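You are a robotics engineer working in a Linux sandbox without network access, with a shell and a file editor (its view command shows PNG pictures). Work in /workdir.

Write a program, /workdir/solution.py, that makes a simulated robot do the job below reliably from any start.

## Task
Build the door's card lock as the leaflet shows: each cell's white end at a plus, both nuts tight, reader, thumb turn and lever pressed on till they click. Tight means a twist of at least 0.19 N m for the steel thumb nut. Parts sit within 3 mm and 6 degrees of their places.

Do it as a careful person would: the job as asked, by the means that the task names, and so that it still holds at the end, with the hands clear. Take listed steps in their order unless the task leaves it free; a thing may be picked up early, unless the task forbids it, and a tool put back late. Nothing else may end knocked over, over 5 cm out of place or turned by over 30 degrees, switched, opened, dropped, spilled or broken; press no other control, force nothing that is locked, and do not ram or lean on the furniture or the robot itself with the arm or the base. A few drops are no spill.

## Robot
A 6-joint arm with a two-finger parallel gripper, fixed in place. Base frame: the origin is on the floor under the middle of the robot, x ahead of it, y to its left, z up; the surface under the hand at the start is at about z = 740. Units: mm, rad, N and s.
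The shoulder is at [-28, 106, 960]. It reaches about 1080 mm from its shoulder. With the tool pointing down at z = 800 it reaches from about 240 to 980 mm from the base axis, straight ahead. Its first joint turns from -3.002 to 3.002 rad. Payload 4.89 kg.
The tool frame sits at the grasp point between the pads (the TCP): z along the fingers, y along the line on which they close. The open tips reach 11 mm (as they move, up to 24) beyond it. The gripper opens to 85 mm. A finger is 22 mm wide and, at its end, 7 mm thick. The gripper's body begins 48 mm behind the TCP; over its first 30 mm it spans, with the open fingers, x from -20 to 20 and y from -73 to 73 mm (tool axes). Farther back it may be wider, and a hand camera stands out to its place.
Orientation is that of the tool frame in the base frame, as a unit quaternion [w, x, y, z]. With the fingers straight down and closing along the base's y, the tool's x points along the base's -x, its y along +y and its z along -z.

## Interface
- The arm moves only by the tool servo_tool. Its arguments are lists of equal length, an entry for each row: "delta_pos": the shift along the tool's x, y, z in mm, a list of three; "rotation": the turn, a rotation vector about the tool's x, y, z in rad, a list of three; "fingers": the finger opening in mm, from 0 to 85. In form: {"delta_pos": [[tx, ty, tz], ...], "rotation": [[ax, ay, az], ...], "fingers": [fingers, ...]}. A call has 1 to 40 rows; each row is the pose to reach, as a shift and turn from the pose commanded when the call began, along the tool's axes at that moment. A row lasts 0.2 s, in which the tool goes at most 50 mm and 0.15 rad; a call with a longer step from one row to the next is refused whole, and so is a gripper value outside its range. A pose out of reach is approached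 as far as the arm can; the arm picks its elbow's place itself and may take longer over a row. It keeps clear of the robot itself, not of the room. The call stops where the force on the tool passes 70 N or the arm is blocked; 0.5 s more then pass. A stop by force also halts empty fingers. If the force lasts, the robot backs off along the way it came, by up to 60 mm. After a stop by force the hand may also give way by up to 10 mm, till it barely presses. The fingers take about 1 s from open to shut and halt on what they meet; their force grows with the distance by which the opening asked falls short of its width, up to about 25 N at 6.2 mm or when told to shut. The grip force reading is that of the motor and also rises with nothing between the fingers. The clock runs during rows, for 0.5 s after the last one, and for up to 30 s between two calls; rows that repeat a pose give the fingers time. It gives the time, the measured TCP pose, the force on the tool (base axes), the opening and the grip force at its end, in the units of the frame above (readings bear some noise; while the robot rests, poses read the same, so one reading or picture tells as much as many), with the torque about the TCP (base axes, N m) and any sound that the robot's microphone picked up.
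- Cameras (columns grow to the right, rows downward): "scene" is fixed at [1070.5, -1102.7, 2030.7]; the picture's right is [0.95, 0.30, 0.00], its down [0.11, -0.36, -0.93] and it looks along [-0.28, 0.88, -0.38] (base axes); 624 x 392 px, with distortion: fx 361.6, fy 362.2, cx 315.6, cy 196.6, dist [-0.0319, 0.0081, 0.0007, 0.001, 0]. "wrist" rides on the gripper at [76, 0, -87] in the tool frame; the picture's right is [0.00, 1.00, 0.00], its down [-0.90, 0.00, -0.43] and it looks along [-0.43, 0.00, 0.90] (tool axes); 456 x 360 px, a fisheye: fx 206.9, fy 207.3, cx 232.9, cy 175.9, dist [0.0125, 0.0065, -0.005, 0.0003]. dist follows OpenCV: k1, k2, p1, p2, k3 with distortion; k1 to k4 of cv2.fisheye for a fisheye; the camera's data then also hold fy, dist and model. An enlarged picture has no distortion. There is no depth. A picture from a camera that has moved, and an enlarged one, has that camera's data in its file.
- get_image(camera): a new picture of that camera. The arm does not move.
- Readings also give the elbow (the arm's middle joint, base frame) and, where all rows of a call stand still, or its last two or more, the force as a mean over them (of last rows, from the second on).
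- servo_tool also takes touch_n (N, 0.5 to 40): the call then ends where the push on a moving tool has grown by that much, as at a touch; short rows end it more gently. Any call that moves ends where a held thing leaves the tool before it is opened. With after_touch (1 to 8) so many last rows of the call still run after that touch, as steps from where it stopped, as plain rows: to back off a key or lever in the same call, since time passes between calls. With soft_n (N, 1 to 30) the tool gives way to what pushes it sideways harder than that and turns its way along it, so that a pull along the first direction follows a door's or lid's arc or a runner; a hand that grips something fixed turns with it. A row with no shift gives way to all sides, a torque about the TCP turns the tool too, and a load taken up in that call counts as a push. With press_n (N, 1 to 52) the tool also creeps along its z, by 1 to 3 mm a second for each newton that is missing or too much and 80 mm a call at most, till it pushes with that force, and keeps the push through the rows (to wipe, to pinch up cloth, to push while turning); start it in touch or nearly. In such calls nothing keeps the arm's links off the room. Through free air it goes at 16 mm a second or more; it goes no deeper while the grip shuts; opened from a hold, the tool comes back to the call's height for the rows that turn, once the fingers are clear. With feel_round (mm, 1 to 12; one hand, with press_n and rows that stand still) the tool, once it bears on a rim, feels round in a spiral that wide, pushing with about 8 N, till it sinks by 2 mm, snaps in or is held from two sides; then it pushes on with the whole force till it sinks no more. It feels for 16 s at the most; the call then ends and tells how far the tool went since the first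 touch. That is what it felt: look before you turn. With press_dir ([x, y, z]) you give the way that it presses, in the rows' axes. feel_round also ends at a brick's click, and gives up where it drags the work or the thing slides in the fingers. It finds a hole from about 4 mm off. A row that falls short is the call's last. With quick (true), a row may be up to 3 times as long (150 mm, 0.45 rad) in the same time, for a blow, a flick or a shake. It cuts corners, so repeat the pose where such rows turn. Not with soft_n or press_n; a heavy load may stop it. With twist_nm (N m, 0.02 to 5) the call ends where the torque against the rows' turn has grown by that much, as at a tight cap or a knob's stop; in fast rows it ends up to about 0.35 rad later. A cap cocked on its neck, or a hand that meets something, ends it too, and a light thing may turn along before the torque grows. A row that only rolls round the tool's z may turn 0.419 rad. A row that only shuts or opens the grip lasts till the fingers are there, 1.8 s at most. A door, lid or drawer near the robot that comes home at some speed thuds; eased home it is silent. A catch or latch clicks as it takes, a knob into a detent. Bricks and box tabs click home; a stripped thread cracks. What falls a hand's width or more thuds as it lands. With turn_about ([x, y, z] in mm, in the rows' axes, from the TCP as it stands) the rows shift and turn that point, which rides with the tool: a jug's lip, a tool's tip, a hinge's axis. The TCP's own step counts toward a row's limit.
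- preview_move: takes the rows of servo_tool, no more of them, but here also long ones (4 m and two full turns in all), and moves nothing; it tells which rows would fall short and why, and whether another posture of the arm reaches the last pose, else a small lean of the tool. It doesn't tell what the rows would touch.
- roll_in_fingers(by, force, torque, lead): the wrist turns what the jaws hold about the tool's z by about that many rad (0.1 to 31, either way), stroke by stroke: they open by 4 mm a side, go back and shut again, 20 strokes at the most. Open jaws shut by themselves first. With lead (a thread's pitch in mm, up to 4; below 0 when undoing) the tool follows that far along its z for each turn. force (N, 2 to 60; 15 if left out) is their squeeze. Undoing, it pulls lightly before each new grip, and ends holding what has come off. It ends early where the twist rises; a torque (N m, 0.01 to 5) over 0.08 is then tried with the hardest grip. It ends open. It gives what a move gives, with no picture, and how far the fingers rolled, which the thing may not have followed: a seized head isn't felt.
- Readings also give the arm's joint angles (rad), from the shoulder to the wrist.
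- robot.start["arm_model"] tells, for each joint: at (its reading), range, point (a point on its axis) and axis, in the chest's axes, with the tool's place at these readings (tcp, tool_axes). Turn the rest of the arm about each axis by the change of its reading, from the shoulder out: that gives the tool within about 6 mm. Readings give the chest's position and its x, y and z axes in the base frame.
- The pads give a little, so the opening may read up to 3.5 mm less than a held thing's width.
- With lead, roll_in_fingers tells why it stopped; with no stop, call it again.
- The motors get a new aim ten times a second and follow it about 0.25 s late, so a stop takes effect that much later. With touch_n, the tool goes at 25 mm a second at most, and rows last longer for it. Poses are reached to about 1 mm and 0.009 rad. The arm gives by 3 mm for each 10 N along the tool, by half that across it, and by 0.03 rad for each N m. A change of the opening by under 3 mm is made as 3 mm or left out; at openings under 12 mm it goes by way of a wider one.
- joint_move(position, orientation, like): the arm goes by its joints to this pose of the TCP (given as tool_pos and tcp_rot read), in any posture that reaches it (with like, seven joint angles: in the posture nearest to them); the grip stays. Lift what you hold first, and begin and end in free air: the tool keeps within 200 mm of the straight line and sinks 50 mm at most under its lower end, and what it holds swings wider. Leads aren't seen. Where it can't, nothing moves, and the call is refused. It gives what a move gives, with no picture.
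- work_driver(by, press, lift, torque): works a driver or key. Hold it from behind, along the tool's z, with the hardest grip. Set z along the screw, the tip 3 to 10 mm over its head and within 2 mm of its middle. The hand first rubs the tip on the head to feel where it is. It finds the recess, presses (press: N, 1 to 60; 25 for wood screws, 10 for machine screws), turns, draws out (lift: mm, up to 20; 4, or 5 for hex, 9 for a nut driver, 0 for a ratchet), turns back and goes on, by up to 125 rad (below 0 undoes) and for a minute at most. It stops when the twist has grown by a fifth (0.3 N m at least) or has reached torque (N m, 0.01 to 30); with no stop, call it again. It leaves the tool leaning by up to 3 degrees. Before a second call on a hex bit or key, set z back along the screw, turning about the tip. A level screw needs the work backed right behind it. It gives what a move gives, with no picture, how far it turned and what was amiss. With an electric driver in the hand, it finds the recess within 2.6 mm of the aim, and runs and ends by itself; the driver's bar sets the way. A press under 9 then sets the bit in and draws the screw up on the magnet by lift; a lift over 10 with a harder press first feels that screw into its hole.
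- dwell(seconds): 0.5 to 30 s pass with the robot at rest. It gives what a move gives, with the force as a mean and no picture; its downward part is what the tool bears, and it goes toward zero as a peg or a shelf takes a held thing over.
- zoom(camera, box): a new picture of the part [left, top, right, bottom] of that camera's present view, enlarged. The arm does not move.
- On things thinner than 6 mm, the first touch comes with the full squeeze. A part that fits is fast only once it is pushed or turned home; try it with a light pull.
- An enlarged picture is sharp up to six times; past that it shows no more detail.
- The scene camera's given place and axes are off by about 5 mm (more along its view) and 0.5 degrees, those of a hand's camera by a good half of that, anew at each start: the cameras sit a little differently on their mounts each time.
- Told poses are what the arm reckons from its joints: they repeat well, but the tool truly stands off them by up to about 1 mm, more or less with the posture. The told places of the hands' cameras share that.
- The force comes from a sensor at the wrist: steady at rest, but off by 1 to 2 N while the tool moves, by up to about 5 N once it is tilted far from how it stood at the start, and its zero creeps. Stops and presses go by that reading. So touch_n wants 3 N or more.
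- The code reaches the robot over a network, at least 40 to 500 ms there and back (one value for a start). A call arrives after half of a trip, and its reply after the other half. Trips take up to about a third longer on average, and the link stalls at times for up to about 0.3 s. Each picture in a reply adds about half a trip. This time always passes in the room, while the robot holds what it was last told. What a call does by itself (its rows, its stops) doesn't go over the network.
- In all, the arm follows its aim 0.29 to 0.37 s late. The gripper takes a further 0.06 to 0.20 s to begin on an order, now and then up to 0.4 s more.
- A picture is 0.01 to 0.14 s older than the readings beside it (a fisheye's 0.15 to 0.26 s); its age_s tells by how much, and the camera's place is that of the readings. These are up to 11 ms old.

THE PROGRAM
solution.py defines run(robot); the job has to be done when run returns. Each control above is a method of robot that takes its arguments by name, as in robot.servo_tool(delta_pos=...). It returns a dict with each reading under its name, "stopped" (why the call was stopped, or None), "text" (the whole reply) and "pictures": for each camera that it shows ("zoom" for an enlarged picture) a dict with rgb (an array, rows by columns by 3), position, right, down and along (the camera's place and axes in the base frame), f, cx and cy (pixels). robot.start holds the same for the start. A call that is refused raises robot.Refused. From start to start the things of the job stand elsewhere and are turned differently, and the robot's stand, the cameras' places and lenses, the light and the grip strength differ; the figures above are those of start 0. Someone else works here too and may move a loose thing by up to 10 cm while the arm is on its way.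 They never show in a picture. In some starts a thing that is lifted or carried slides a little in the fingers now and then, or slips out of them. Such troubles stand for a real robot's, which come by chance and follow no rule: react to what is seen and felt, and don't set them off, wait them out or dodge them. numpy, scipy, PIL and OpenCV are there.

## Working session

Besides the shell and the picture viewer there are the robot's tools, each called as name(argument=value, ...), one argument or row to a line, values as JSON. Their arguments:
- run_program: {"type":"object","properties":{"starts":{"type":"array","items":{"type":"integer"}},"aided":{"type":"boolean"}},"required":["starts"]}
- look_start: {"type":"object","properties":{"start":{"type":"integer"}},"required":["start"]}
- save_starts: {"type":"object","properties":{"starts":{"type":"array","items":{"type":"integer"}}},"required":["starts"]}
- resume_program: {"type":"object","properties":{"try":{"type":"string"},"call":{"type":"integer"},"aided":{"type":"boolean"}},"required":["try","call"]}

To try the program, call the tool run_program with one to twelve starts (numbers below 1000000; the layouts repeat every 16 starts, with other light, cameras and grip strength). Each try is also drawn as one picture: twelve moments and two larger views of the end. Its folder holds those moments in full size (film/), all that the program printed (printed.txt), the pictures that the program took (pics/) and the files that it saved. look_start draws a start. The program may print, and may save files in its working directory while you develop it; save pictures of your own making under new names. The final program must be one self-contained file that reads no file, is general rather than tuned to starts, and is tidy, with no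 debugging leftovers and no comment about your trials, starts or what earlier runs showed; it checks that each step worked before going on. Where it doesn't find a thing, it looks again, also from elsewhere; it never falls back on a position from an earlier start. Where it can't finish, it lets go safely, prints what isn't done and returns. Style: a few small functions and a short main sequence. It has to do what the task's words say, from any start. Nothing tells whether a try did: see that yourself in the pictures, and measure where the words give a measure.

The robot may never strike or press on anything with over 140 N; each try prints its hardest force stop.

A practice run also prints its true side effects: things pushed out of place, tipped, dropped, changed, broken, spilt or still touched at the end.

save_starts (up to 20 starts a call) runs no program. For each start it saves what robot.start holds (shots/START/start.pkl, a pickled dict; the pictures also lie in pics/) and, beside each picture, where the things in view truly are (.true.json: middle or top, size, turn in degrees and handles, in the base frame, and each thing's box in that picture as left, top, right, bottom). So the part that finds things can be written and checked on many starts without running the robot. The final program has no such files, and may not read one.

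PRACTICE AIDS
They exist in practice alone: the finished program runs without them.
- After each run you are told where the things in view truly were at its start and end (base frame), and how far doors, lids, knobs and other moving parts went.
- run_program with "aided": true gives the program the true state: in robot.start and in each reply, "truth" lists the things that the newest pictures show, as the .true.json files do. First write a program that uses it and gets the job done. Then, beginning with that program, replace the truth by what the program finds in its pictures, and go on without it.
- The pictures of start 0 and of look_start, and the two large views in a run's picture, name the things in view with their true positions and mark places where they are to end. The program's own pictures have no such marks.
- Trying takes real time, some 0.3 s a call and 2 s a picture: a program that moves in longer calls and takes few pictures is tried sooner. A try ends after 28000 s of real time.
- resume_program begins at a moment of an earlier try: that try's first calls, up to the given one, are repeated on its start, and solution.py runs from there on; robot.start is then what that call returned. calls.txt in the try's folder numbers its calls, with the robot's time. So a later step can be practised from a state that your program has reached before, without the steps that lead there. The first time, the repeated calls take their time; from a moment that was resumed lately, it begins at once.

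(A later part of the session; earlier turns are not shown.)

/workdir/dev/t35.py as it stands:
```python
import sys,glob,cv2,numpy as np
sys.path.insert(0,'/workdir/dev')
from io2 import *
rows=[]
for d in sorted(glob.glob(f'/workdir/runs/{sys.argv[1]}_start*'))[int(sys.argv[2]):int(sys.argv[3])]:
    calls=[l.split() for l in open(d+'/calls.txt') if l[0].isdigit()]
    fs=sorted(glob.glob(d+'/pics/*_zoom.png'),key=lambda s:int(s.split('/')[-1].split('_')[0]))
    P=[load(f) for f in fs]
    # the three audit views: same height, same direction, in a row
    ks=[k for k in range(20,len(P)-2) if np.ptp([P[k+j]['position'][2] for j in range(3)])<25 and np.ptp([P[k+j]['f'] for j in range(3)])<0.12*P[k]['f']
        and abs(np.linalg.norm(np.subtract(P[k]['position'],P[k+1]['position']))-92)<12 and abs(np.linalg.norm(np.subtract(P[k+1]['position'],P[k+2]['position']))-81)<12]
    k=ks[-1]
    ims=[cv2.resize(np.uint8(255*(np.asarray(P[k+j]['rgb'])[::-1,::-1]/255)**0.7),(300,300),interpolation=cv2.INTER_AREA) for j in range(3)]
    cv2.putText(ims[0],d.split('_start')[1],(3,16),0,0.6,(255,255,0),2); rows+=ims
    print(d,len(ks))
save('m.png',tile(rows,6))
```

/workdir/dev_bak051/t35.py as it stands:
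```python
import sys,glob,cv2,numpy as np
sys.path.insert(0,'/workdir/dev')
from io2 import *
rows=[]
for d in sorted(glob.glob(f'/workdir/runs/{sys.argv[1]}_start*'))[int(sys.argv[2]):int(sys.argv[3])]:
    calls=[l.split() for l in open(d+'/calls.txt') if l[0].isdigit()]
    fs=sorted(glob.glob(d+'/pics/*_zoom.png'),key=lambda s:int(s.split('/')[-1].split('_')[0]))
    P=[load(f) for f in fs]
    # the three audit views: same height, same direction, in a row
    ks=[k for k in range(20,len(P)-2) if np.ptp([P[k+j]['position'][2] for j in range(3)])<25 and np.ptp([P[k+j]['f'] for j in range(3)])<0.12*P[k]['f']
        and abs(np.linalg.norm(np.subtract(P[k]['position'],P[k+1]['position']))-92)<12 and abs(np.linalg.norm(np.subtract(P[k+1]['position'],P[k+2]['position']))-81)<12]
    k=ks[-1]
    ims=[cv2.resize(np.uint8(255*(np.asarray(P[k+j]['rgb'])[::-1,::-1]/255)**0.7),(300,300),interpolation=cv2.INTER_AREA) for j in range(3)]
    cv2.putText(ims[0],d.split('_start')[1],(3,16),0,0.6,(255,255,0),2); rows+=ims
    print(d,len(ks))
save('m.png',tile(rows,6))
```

run_program(
  starts=[224,225,226,227,228,229,230,231,232,233,234,235],
)

```text
start 224: the program ran to its end; ended at 1548 s after 469 calls; force stops 0; side effects: none; picture: runs/053_start224/film.png
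truly, at the start (base frame, mm): long spindle middle [839.0, 435.0, 783.0], turned -40.0 degrees; spring cassette middle [783.0, 263.0, 746.0], turned -88.0 degrees; clutch motor middle [646.0, 400.0, 750.0], turned -65.0 degrees; circuit board middle [236.0, 605.0, 746.0], turned -135.0 degrees; cell holder middle [282.0, 666.0, 745.0], turned 112.0 degrees; green cell middle [358.0, 904.0, 747.0], turned 16.0 degrees; green cell middle [354.0, 809.0, 747.0], turned 123.0 degrees; green cell middle [570.0, 846.0, 747.0], turned 82.0 degrees; lock cover middle [437.0, 435.0, 754.0], turned -43.0 degrees; nylon bush middle [497.0, 591.0, 744.0], turned 138.0 degrees; steel thumb nut middle [438.0, 693.0, 747.0], turned -41.0 degrees; steel thumb nut middle [506.0, 524.0, 747.0], turned -12.0 degrees; card reader middle [698.0, 182.0, 747.0], turned -118.0 degrees; thumb turn middle [544.0, 440.0, 754.0], turned 69.0 degrees; lever handle middle [875.0, 339.0, 791.0], turned -40.0 degrees
truly, at the end (base frame, mm): lock cover middle [640.0, 584.0, 795.0], turned -45.0 degrees; nylon bush middle [679.0, 543.0, 813.0], turned 129.0 degrees; steel thumb nut middle [537.0, 687.0, 816.0], turned 13.0 degrees; steel thumb nut middle [743.0, 480.0, 816.0], turned 16.0 degrees; card reader middle [575.0, 649.0, 813.0], turned 135.0 degrees; thumb turn middle [715.0, 508.0, 823.0], turned -45.0 degrees; lever handle middle [643.0, 508.0, 839.0], turned -45.0 degrees; leaflet middle [819.0, 691.0, 873.0], turned -42.0 degrees; spindle block middle [848.0, 375.0, 767.0], turned -40.0 degrees
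The lock is built.

start 225: the program ran to its end; ended at 1567 s after 516 calls; force stops 0; side effects: none; picture: runs/053_start225/film.png
truly, at the start (base frame, mm): spring cassette middle [981.0, -300.0, 746.0], turned -25.0 degrees; clutch motor middle [595.0, -348.0, 750.0], turned -160.0 degrees; circuit board middle [618.0, 245.0, 746.0], turned 126.0 degrees; cell holder middle [747.0, 248.0, 745.0], turned -137.0 degrees; green cell middle [1075.0, 277.0, 747.0], turned -175.0 degrees; lock cover middle [636.0, -83.0, 754.0], turned -94.0 degrees; card reader middle [687.0, -332.0, 747.0], turned -126.0 degrees; thumb turn middle [735.0, -79.0, 754.0], turned -95.0 degrees; lever handle middle [832.0, -292.0, 791.0], turned -97.0 degrees
truly, at the end (base frame, mm): lock cover middle [865.0, 11.0, 795.0], turned -90.0 degrees; nylon bush middle [865.0, -45.0, 813.0], turned 39.0 degrees; steel thumb nut middle [865.0, -136.0, 816.0], turned 88.0 degrees; steel thumb nut middle [865.0, 156.0, 816.0], turned -130.0 degrees; card reader middle [865.0, 103.0, 813.0], turned 90.0 degrees; thumb turn middle [865.0, -96.0, 823.0], turned -90.0 degrees; lever handle middle [814.0, -46.0, 839.0], turned -90.0 degrees; leaflet middle [1082.0, -9.0, 873.0], turned -89.0 degrees; spindle block middle [847.0, -249.0, 767.0], turned -97.0 degrees; cell rest middle [862.0, 311.0, 744.0], turned -103.0 degrees
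cell: the cell is not in the fingers
cell: stopped in row 4: the held thing left the tool; the commanded pose is now the measured one
The lock is built.

start 226: the program ran to its end; ended at 1520 s after 448 calls; force stops 0; side effects: none; picture: runs/053_start226/film.png
truly, at the start (base frame, mm): spring cassette middle [649.0, 207.0, 746.0], turned -5.0 degrees; clutch motor middle [987.0, 373.0, 750.0], turned 24.0 degrees; circuit board middle [341.0, 695.0, 746.0], turned 122.0 degrees; cell holder middle [421.0, 528.0, 745.0], turned 118.0 degrees; green cell middle [493.0, 789.0, 747.0], turned 73.0 degrees; green cell middle [529.0, 754.0, 747.0], turned 146.0 degrees; green cell middle [494.0, 600.0, 747.0], turned -26.0 degrees; green cell middle [564.0, 682.0, 747.0], turned -141.0 degrees; lock cover middle [479.0, 332.0, 754.0], turned -46.0 degrees; nylon bush middle [740.0, 227.0, 744.0], turned -11.0 degrees; steel thumb nut middle [460.0, 446.0, 747.0], turned 150.0 degrees; steel thumb nut middle [581.0, 436.0, 747.0], turned -99.0 degrees; card reader middle [776.0, 121.0, 747.0], turned 14.0 degrees; thumb turn middle [638.0, 329.0, 754.0], turned 69.0 degrees; lever handle middle [898.0, 252.0, 791.0], turned -43.0 degrees
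truly, at the end (base frame, mm): lock cover middle [675.0, 477.0, 795.0], turned -45.0 degrees; nylon bush middle [715.0, 438.0, 813.0], turned -45.0 degrees; steel thumb nut middle [572.0, 581.0, 816.0], turned 154.0 degrees; steel thumb nut middle [779.0, 374.0, 816.0], turned -137.0 degrees; card reader middle [610.0, 542.0, 813.0], turned -45.0 degrees; thumb turn middle [750.0, 402.0, 823.0], turned -46.0 degrees; lever handle middle [679.0, 402.0, 839.0], turned -45.0 degrees; leaflet middle [817.0, 630.0, 873.0], turned -44.0 degrees; spindle block middle [873.0, 289.0, 767.0], turned -42.0 degrees; cell rest middle [484.0, 682.0, 744.0], turned -45.0 degrees
The lock is built.

start 227: the program ran to its end; ended at 1412 s after 445 calls; force stops 0; side effects: none; picture: runs/053_start227/film.png
truly, at the start (base frame, mm): spring cassette middle [739.0, 221.0, 746.0], turned -10.0 degrees; clutch motor middle [654.0, 351.0, 750.0], turned -84.0 degrees; circuit board middle [365.0, 439.0, 746.0], turned 141.0 degrees; cell holder middle [392.0, 569.0, 745.0], turned 14.0 degrees; green cell middle [581.0, 828.0, 747.0], turned -76.0 degrees; green cell middle [421.0, 667.0, 747.0], turned 97.0 degrees; green cell middle [512.0, 783.0, 747.0], turned 83.0 degrees; green cell middle [567.0, 749.0, 747.0], turned -58.0 degrees; lock cover middle [543.0, 332.0, 754.0], turned -43.0 degrees; nylon bush middle [412.0, 348.0, 744.0], turned 69.0 degrees; steel thumb nut middle [509.0, 500.0, 747.0], turned -139.0 degrees; steel thumb nut middle [559.0, 461.0, 747.0], turned -104.0 degrees; card reader middle [684.0, 142.0, 747.0], turned 42.0 degrees; thumb turn middle [701.0, 291.0, 754.0], turned 50.0 degrees; lever handle middle [937.0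, 245.0, 791.0], turned -47.0 degrees
truly, at the end (base frame, mm): lock cover middle [676.0, 477.0, 795.0], turned -45.0 degrees; nylon bush middle [715.0, 437.0, 813.0], turned 23.0 degrees; steel thumb nut middle [572.0, 581.0, 816.0], turned -169.0 degrees; steel thumb nut middle [779.0, 374.0, 816.0], turned -140.0 degrees; card reader middle [611.0, 542.0, 813.0], turned -45.0 degrees; thumb turn middle [750.0, 402.0, 823.0], turned -45.0 degrees; lever handle middle [679.0, 402.0, 839.0], turned -45.0 degrees; leaflet middle [823.0, 625.0, 873.0], turned -45.0 degrees; spindle block middle [914.0, 284.0, 767.0], turned -47.0 degrees; cell rest middle [484.0, 682.0, 744.0], turned -45.0 degrees
The lock is built.

start 228: the program ran to its end; ended at 1367 s after 433 calls; force stops 0; side effects: none; picture: runs/053_start228/film.png
truly, at the start (base frame, mm): long spindle middle [875.0, 405.0, 783.0], turned -38.0 degrees; short spindle middle [909.0, 379.0, 777.0], turned -38.0 degrees; spring cassette middle [623.0, 446.0, 746.0], turned 161.0 degrees; clutch motor middle [799.0, 259.0, 750.0], turned -82.0 degrees; circuit board middle [381.0, 574.0, 746.0], turned 116.0 degrees; cell holder middle [280.0, 631.0, 745.0], turned 136.0 degrees; lock cover middle [532.0, 412.0, 754.0], turned -44.0 degrees; nylon bush middle [545.0, 281.0, 744.0], turned -169.0 degrees; steel thumb nut middle [477.0, 569.0, 747.0], turned 51.0 degrees; steel thumb nut middle [518.0, 539.0, 747.0], turned 14.0 degrees; card reader middle [708.0, 199.0, 747.0], turned 49.0 degrees; thumb turn middle [722.0, 342.0, 754.0], turned 143.0 degrees; lever handle middle [913.0, 310.0, 791.0], turned -38.0 degrees; black name tab middle [940.0, -28.0, 759.0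], turned -45.0 degrees
truly, at the end (base frame, mm): lock cover middle [676.0, 548.0, 795.0], turned -45.0 degrees; nylon bush middle [715.0, 508.0, 813.0], turned 155.0 degrees; steel thumb nut middle [572.0, 651.0, 816.0], turned 64.0 degrees; steel thumb nut middle [779.0, 445.0, 816.0], turned 42.0 degrees; card reader middle [610.0, 613.0, 813.0], turned -45.0 degrees; thumb turn middle [750.0, 473.0, 823.0], turned 135.0 degrees; lever handle middle [679.0, 472.0, 839.0], turned -45.0 degrees; leaflet middle [823.0, 696.0, 873.0], turned -45.0 degrees; spindle block middle [885.0, 345.0, 767.0], turned -38.0 degrees; cell rest middle [449.0, 722.0, 744.0], turned -42.0 degrees
The lock is built.

start 229: the program ran to its end; ended at 1816 s after 533 calls; force stops 0; side effects: none; picture: runs/053_start229/film.png
truly, at the start (base frame, mm): long spindle middle [845.0, 419.0, 783.0], turned -41.0 degrees; spring cassette middle [992.0, 403.0, 746.0], turned 98.0 degrees; clutch motor middle [692.0, 363.0, 750.0], turned 65.0 degrees; circuit board middle [472.0, 623.0, 746.0], turned 40.0 degrees; cell holder middle [581.0, 849.0, 745.0], turned 74.0 degrees; green cell middle [436.0, 903.0, 747.0], turned 139.0 degrees; green cell middle [472.0, 765.0, 751.0], turned 45.0 degrees; green cell middle [385.0, 606.0, 747.0], turned -105.0 degrees; green cell middle [552.0, 701.0, 747.0], turned 56.0 degrees; lock cover middle [498.0, 404.0, 754.0], turned -45.0 degrees; steel thumb nut middle [530.0, 549.0, 747.0], turned -90.0 degrees; steel thumb nut middle [673.0, 443.0, 747.0], turned 32.0 degrees; card reader middle [736.0, 170.0, 747.0], turned 6.0 degrees; thumb turn middle [632.0, 395.0, 754.0], turned -89.0 degrees; lever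 handle middle [880.0, 323.0, 791.0], turned -41.0 degrees; cell rest middle [484.0, 753.0, 744.0], turned -45.0 degrees
truly, at the end (base frame, mm): lock cover middle [675.0, 548.0, 795.0], turned -45.0 degrees; nylon bush middle [715.0, 509.0, 813.0], turned -83.0 degrees; steel thumb nut middle [779.0, 445.0, 816.0], turned -107.0 degrees; steel thumb nut middle [572.0, 651.0, 816.0], turned -74.0 degrees; card reader middle [610.0, 613.0, 813.0], turned -45.0 degrees; thumb turn middle [750.0, 473.0, 823.0], turned 135.0 degrees; lever handle middle [679.0, 472.0, 839.0], turned -45.0 degrees; leaflet middle [813.0, 678.0, 873.0], turned -47.0 degrees; spindle block middle [853.0, 359.0, 767.0], turned -41.0 degrees; cell rest middle [485.0, 753.0, 744.0], turned -45.0 degrees
clutch motor: stopped in row 16: the held thing left the tool; the commanded pose is now the measured one
spring cassette: stopped in row 34: the held thing left the tool; the commanded pose is now the measured one
thumb nut: stopped in row 12: the held thing left the tool; the commanded pose is now the measured one
thumb nut: stopped in row 12: the held thing left the tool; the commanded pose is now the measured one
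The lock is built.

start 230: the program ran to its end; ended at 1616 s after 483 calls; force stops 0; side effects: none; picture: runs/053_start230/film.png
truly, at the start (base frame, mm): long spindle middle [202.0, -752.0, 783.0], turned -122.0 degrees; short spindle middle [180.0, -789.0, 777.0], turned -122.0 degrees; spring cassette middle [109.0, -682.0, 746.0], turned -108.0 degrees; clutch motor middle [251.0, -844.0, 750.0], turned -125.0 degrees; circuit board middle [517.0, -186.0, 746.0], turned -123.0 degrees; cell holder middle [440.0, -297.0, 745.0], turned -176.0 degrees; green cell middle [759.0, -463.0, 747.0], turned -123.0 degrees; green cell middle [669.0, -502.0, 747.0], turned -146.0 degrees; green cell middle [637.0, -454.0, 747.0], turned -6.0 degrees; green cell middle [537.0, -417.0, 751.0], turned -45.0 degrees; lock cover middle [204.0, -414.0, 754.0], turned -128.0 degrees; nylon bush middle [477.0, -375.0, 744.0], turned -54.0 degrees; steel thumb nut middle [368.0, -393.0, 747.0], turned -158.0 degrees; steel thumb nut middle [282.0, -482.0, 747.0], turned 86.0 degrees; card reader middle [-24.0, -619.0, 747.0], turned 36.0 degrees; thumb turn middle [229.0, -542.0, 754.0], turned 131.0 degrees
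truly, at the end (base frame, mm): lock cover middle [371.0, -569.0, 795.0], turned -135.0 degrees; nylon bush middle [331.0, -609.0, 813.0], turned 178.0 degrees; steel thumb nut middle [474.0, -466.0, 816.0], turned -136.0 degrees; steel thumb nut middle [268.0, -672.0, 816.0], turned 76.0 degrees; card reader middle [436.0, -504.0, 813.0], turned 45.0 degrees; thumb turn middle [296.0, -644.0, 823.0], turned -135.0 degrees; lever handle middle [296.0, -573.0, 839.0], turned -135.0 degrees; leaflet middle [519.0, -717.0, 873.0], turned -135.0 degrees; spindle block middle [144.0, -769.0, 767.0], turned -122.0 degrees; cell rest middle [576.0, -378.0, 744.0], turned -135.0 degrees
short spindle: stopped in row 21: the held thing left the tool; the commanded pose is now the measured one
cell holder: stopped in row 9: the held thing left the tool; the commanded pose is now the measured one
card reader: stopped in row 19: the held thing left the tool; the commanded pose is now the measured one
The lock is built.

start 231: the program ran to its end; ended at 1502 s after 467 calls; force stops 0; side effects: none; picture: runs/053_start231/film.png
truly, at the start (base frame, mm): long spindle middle [694.0, -336.0, 783.0], turned -81.0 degrees; spring cassette middle [530.0, -405.0, 746.0], turned 114.0 degrees; clutch motor middle [533.0, -283.0, 750.0], turned 72.0 degrees; circuit board middle [508.0, 255.0, 746.0], turned -172.0 degrees; cell holder middle [503.0, 151.0, 745.0], turned 75.0 degrees; green cell middle [651.0, 199.0, 747.0], turned -55.0 degrees; lock cover middle [495.0, -71.0, 754.0], turned -88.0 degrees; nylon bush middle [584.0, 145.0, 744.0], turned -75.0 degrees; steel thumb nut middle [628.0, 72.0, 747.0], turned 137.0 degrees; steel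 thumb nut middle [600.0, -125.0, 747.0], turned -66.0 degrees; card reader middle [448.0, -413.0, 747.0], turned -87.0 degrees; thumb turn middle [611.0, -253.0, 754.0], turned 83.0 degrees; lever handle middle [657.0, -432.0, 791.0], turned -81.0 degrees
truly, at the end (base frame, mm): lock cover middle [715.0, -90.0, 795.0], turned -90.0 degrees; nylon bush middle [715.0, -146.0, 813.0], turned -112.0 degrees; steel thumb nut middle [715.0, -236.0, 816.0], turned 77.0 degrees; steel thumb nut middle [715.0, 56.0, 816.0], turned -62.0 degrees; card reader middle [716.0, 2.0, 813.0], turned -90.0 degrees; thumb turn middle [715.0, -196.0, 823.0], turned -90.0 degrees; lever handle middle [664.0, -146.0, 839.0], turned -90.0 degrees; leaflet middle [924.0, -90.0, 873.0], turned -90.0 degrees; spindle block middle [661.0, -387.0, 767.0], turned -81.0 degrees; cell rest middle [724.0, 205.0, 744.0], turned -82.0 degrees
clutch motor: the clutch motor is not where it was
The lock is built.

start 232: the program ran to its end; ended at 1424 s after 433 calls; force stops 0; side effects: none; picture: runs/053_start232/film.png
truly, at the start (base frame, mm): long spindle middle [758.0, 295.0, 783.0], turned -30.0 degrees; short spindle middle [796.0, 274.0, 777.0], turned -30.0 degrees; spring cassette middle [475.0, 406.0, 746.0], turned 87.0 degrees; clutch motor middle [658.0, 288.0, 750.0], turned -111.0 degrees; circuit board middle [219.0, 520.0, 746.0], turned -169.0 degrees; cell holder middle [340.0, 590.0, 745.0], turned 58.0 degrees; green cell middle [555.0, 807.0, 747.0], turned 73.0 degrees; green cell middle [556.0, 721.0, 747.0], turned 54.0 degrees; green cell middle [434.0, 658.0, 751.0], turned 48.0 degrees; green cell middle [462.0, 633.0,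 751.0], turned 48.0 degrees; lock cover middle [394.0, 355.0, 754.0], turned 137.0 degrees; nylon bush middle [396.0, 473.0, 744.0], turned 1.0 degrees; steel thumb nut middle [419.0, 571.0, 747.0], turned -75.0 degrees; steel thumb nut middle [454.0, 495.0, 747.0], turned 162.0 degrees; card reader middle [686.0, 93.0, 747.0], turned -141.0 degrees; thumb turn middle [548.0, 349.0, 754.0], turned -119.0 degrees
truly, at the end (base frame, mm): lock cover middle [605.0, 478.0, 795.0], turned -45.0 degrees; nylon bush middle [644.0, 437.0, 813.0], turned -37.0 degrees; steel thumb nut middle [501.0, 581.0, 816.0], turned -49.0 degrees; steel thumb nut middle [708.0, 374.0, 816.0], turned 132.0 degrees; card reader middle [540.0, 543.0, 813.0], turned 135.0 degrees; thumb turn middle [680.0, 402.0, 823.0], turned 135.0 degrees; lever handle middle [608.0, 402.0, 839.0], turned -45.0 degrees; leaflet middle [798.0, 565.0, 873.0], turned -50.0 degrees; spindle block middle [777.0, 237.0, 767.0], turned -30.0 degrees; cell rest middle [421.0, 669.0, 744.0], turned -42.0 degrees
The lock is built.

start 233: the program ran to its end; ended at 1747 s after 520 calls; force stops 0; side effects: none; picture: runs/053_start233/film.png
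truly, at the start (base frame, mm): long spindle middle [891.0, 345.0, 783.0], turned -47.0 degrees; spring cassette middle [775.0, 223.0, 746.0], turned 112.0 degrees; clutch motor middle [930.0, 163.0, 750.0], turned 60.0 degrees; circuit board middle [302.0, 640.0, 746.0], turned -28.0 degrees; cell holder middle [432.0, 545.0, 745.0], turned 35.0 degrees; green cell middle [345.0, 709.0, 747.0], turned 112.0 degrees; green cell middle [537.0, 778.0, 747.0], turned 29.0 degrees; green cell middle [402.0, 658.0, 747.0], turned -25.0 degrees; green cell middle [459.0, 601.0, 747.0], turned 103.0 degrees; lock cover middle [498.0, 324.0, 754.0], turned -39.0 degrees; nylon bush middle [665.0, 104.0, 744.0], turned -35.0 degrees; steel thumb nut middle [484.0, 460.0, 747.0], turned 121.0 degrees; steel thumb nut middle [610.0, 363.0, 747.0], turned 76.0 degrees; card reader middle [810.0, 127.0, 747.0], turned 77.0 degrees; thumb turn middle [693.0, 280.0, 754.0], turned 130.0 degrees; lever handle middle [915.0, 245.0, 791.0], turned -47.0 degrees
truly, at the end (base frame, mm): lock cover middle [676.0, 477.0, 795.0], turned -45.0 degrees; nylon bush middle [715.0, 438.0, 813.0], turned -81.0 degrees; steel thumb nut middle [572.0, 581.0, 816.0], turned -161.0 degrees; steel thumb nut middle [779.0, 374.0, 816.0], turned 112.0 degrees; card reader middle [610.0, 542.0, 813.0], turned -45.0 degrees; thumb turn middle [750.0, 402.0, 823.0], turned 135.0 degrees; lever handle middle [679.0, 402.0, 839.0], turned -45.0 degrees; leaflet middle [819.0, 631.0, 873.0], turned -46.0 degrees; spindle block middle [891.0, 284.0, 767.0], turned -47.0 degrees; cell rest middle [484.0, 682.0, 744.0], turned -45.0 degrees
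short spindle: stopped in row 21: the held thing left the tool; the commanded pose is now the measured one
cell holder: stopped in row 39: the held thing left the tool; the commanded pose is now the measured one
thumb nut: stopped in row 22: the held thing left the tool; the commanded pose is now the measured one
thumb turn: stopped in row 21: the held thing left the tool; the commanded pose is now the measured one
The lock is built.

start 234: the program ran to its end; ended at 1542 s after 485 calls; force stops 0; side effects: none; picture: runs/053_start234/film.png
truly, at the start (base frame, mm): long spindle middle [790.0, 430.0, 783.0], turned -35.0 degrees; spring cassette middle [594.0, 339.0, 746.0], turned -20.0 degrees; clutch motor middle [700.0, 562.0, 750.0], turned 127.0 degrees; circuit board middle [205.0, 621.0, 746.0], turned -102.0 degrees; cell holder middle [231.0, 739.0, 745.0], turned 97.0 degrees; green cell middle [369.0, 678.0, 747.0], turned -101.0 degrees; green cell middle [422.0, 870.0, 747.0], turned -116.0 degrees; green cell middle [529.0, 901.0, 747.0], turned 145.0 degrees; green cell middle [502.0, 706.0, 747.0], turned 37.0 degrees; lock cover middle [368.0, 437.0, 754.0], turned 130.0 degrees; nylon bush middle [462.0, 464.0, 744.0], turned 52.0 degrees; steel thumb nut middle [360.0, 582.0, 747.0], turned 174.0 degrees; steel thumb nut middle [465.0, 544.0, 747.0], turned 98.0 degrees; card reader middle [697.0, 274.0, 747.0], turned -32.0 degrees; thumb turn middle [553.0, 427.0, 754.0], turned 48.0 degrees; lever handle middle [833.0, 337.0, 791.0], turned -35.0 degrees
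truly, at the end (base frame, mm): lock cover middle [605.0, 548.0, 795.0], turned -45.0 degrees; nylon bush middle [644.0, 508.0, 813.0], turned 45.0 degrees; steel thumb nut middle [501.0, 651.0, 816.0], turned -135.0 degrees; steel thumb nut middle [708.0, 445.0, 816.0], turned 71.0 degrees; card reader middle [539.0, 613.0, 813.0], turned -45.0 degrees; thumb turn middle [680.0, 473.0, 823.0], turned -45.0 degrees; lever handle middle [608.0, 472.0, 839.0], turned -45.0 degrees; leaflet middle [752.0, 696.0, 873.0], turned -45.0 degrees; spindle block middle [803.0, 370.0, 767.0], turned -35.0 degrees; cell rest middle [414.0, 753.0, 744.0], turned -45.0 degrees
clutch motor: the clutch motor is not where it was
The lock is built.

start 235: the program ran to its end; ended at 1368 s after 425 calls; force stops 0; side effects: none; picture: runs/053_start235/film.png
truly, at the start (base frame, mm): long spindle middle [905.0, 332.0, 783.0], turned -40.0 degrees; spring cassette middle [713.0, 271.0, 746.0], turned -2.0 degrees; clutch motor middle [644.0, 139.0, 750.0], turned 61.0 degrees; circuit board middle [266.0, 623.0, 746.0], turned 1.0 degrees; cell holder middle [410.0, 559.0, 745.0], turned -48.0 degrees; green cell middle [417.0, 776.0, 747.0], turned -82.0 degrees; green cell middle [495.0, 770.0, 747.0], turned 70.0 degrees; green cell middle [529.0, 744.0, 747.0], turned 139.0 degrees; green cell middle [506.0, 619.0, 751.0], turned 44.0 degrees; lock cover middle [530.0, 332.0, 754.0], turned -44.0 degrees; nylon bush middle [528.0, 228.0, 744.0], turned -7.0 degrees; steel thumb nut middle [538.0, 484.0, 747.0], turned -126.0 degrees; steel thumb nut middle [591.0, 403.0, 747.0], turned -71.0 degrees; card reader middle [776.0, 134.0, 747.0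], turned 31.0 degrees; thumb turn middle [637.0, 335.0, 754.0], turned 97.0 degrees; lever handle middle [940.0, 235.0, 791.0], turned -40.0 degrees
truly, at the end (base frame, mm): lock cover middle [676.0, 478.0, 795.0], turned -45.0 degrees; nylon bush middle [715.0, 438.0, 813.0], turned -46.0 degrees; steel thumb nut middle [779.0, 374.0, 816.0], turned -166.0 degrees; steel thumb nut middle [572.0, 581.0, 816.0], turned -75.0 degrees; card reader middle [611.0, 543.0, 813.0], turned -45.0 degrees; thumb turn middle [750.0, 402.0, 823.0], turned 135.0 degrees; lever handle middle [679.0, 402.0, 839.0], turned -45.0 degrees; leaflet middle [827.0, 611.0, 873.0], turned -47.0 degrees; spindle block middle [913.0, 271.0, 767.0], turned -40.0 degrees; cell rest middle [467.0, 658.0, 744.0], turned -46.0 degrees
The lock is built.
```

```bash
cd /workdir && python dev/t35.py 053 0 12 >/dev/null && python - <<'E'
import cv2
im=cv2.imread('/workdir/pics/m.png'); cv2.imwrite('/workdir/pics/m.png',cv2.resize(im,None,fx=0.8,fy=0.8,interpolation=cv2.INTER_AREA))
E
```

```text
(no output)
```

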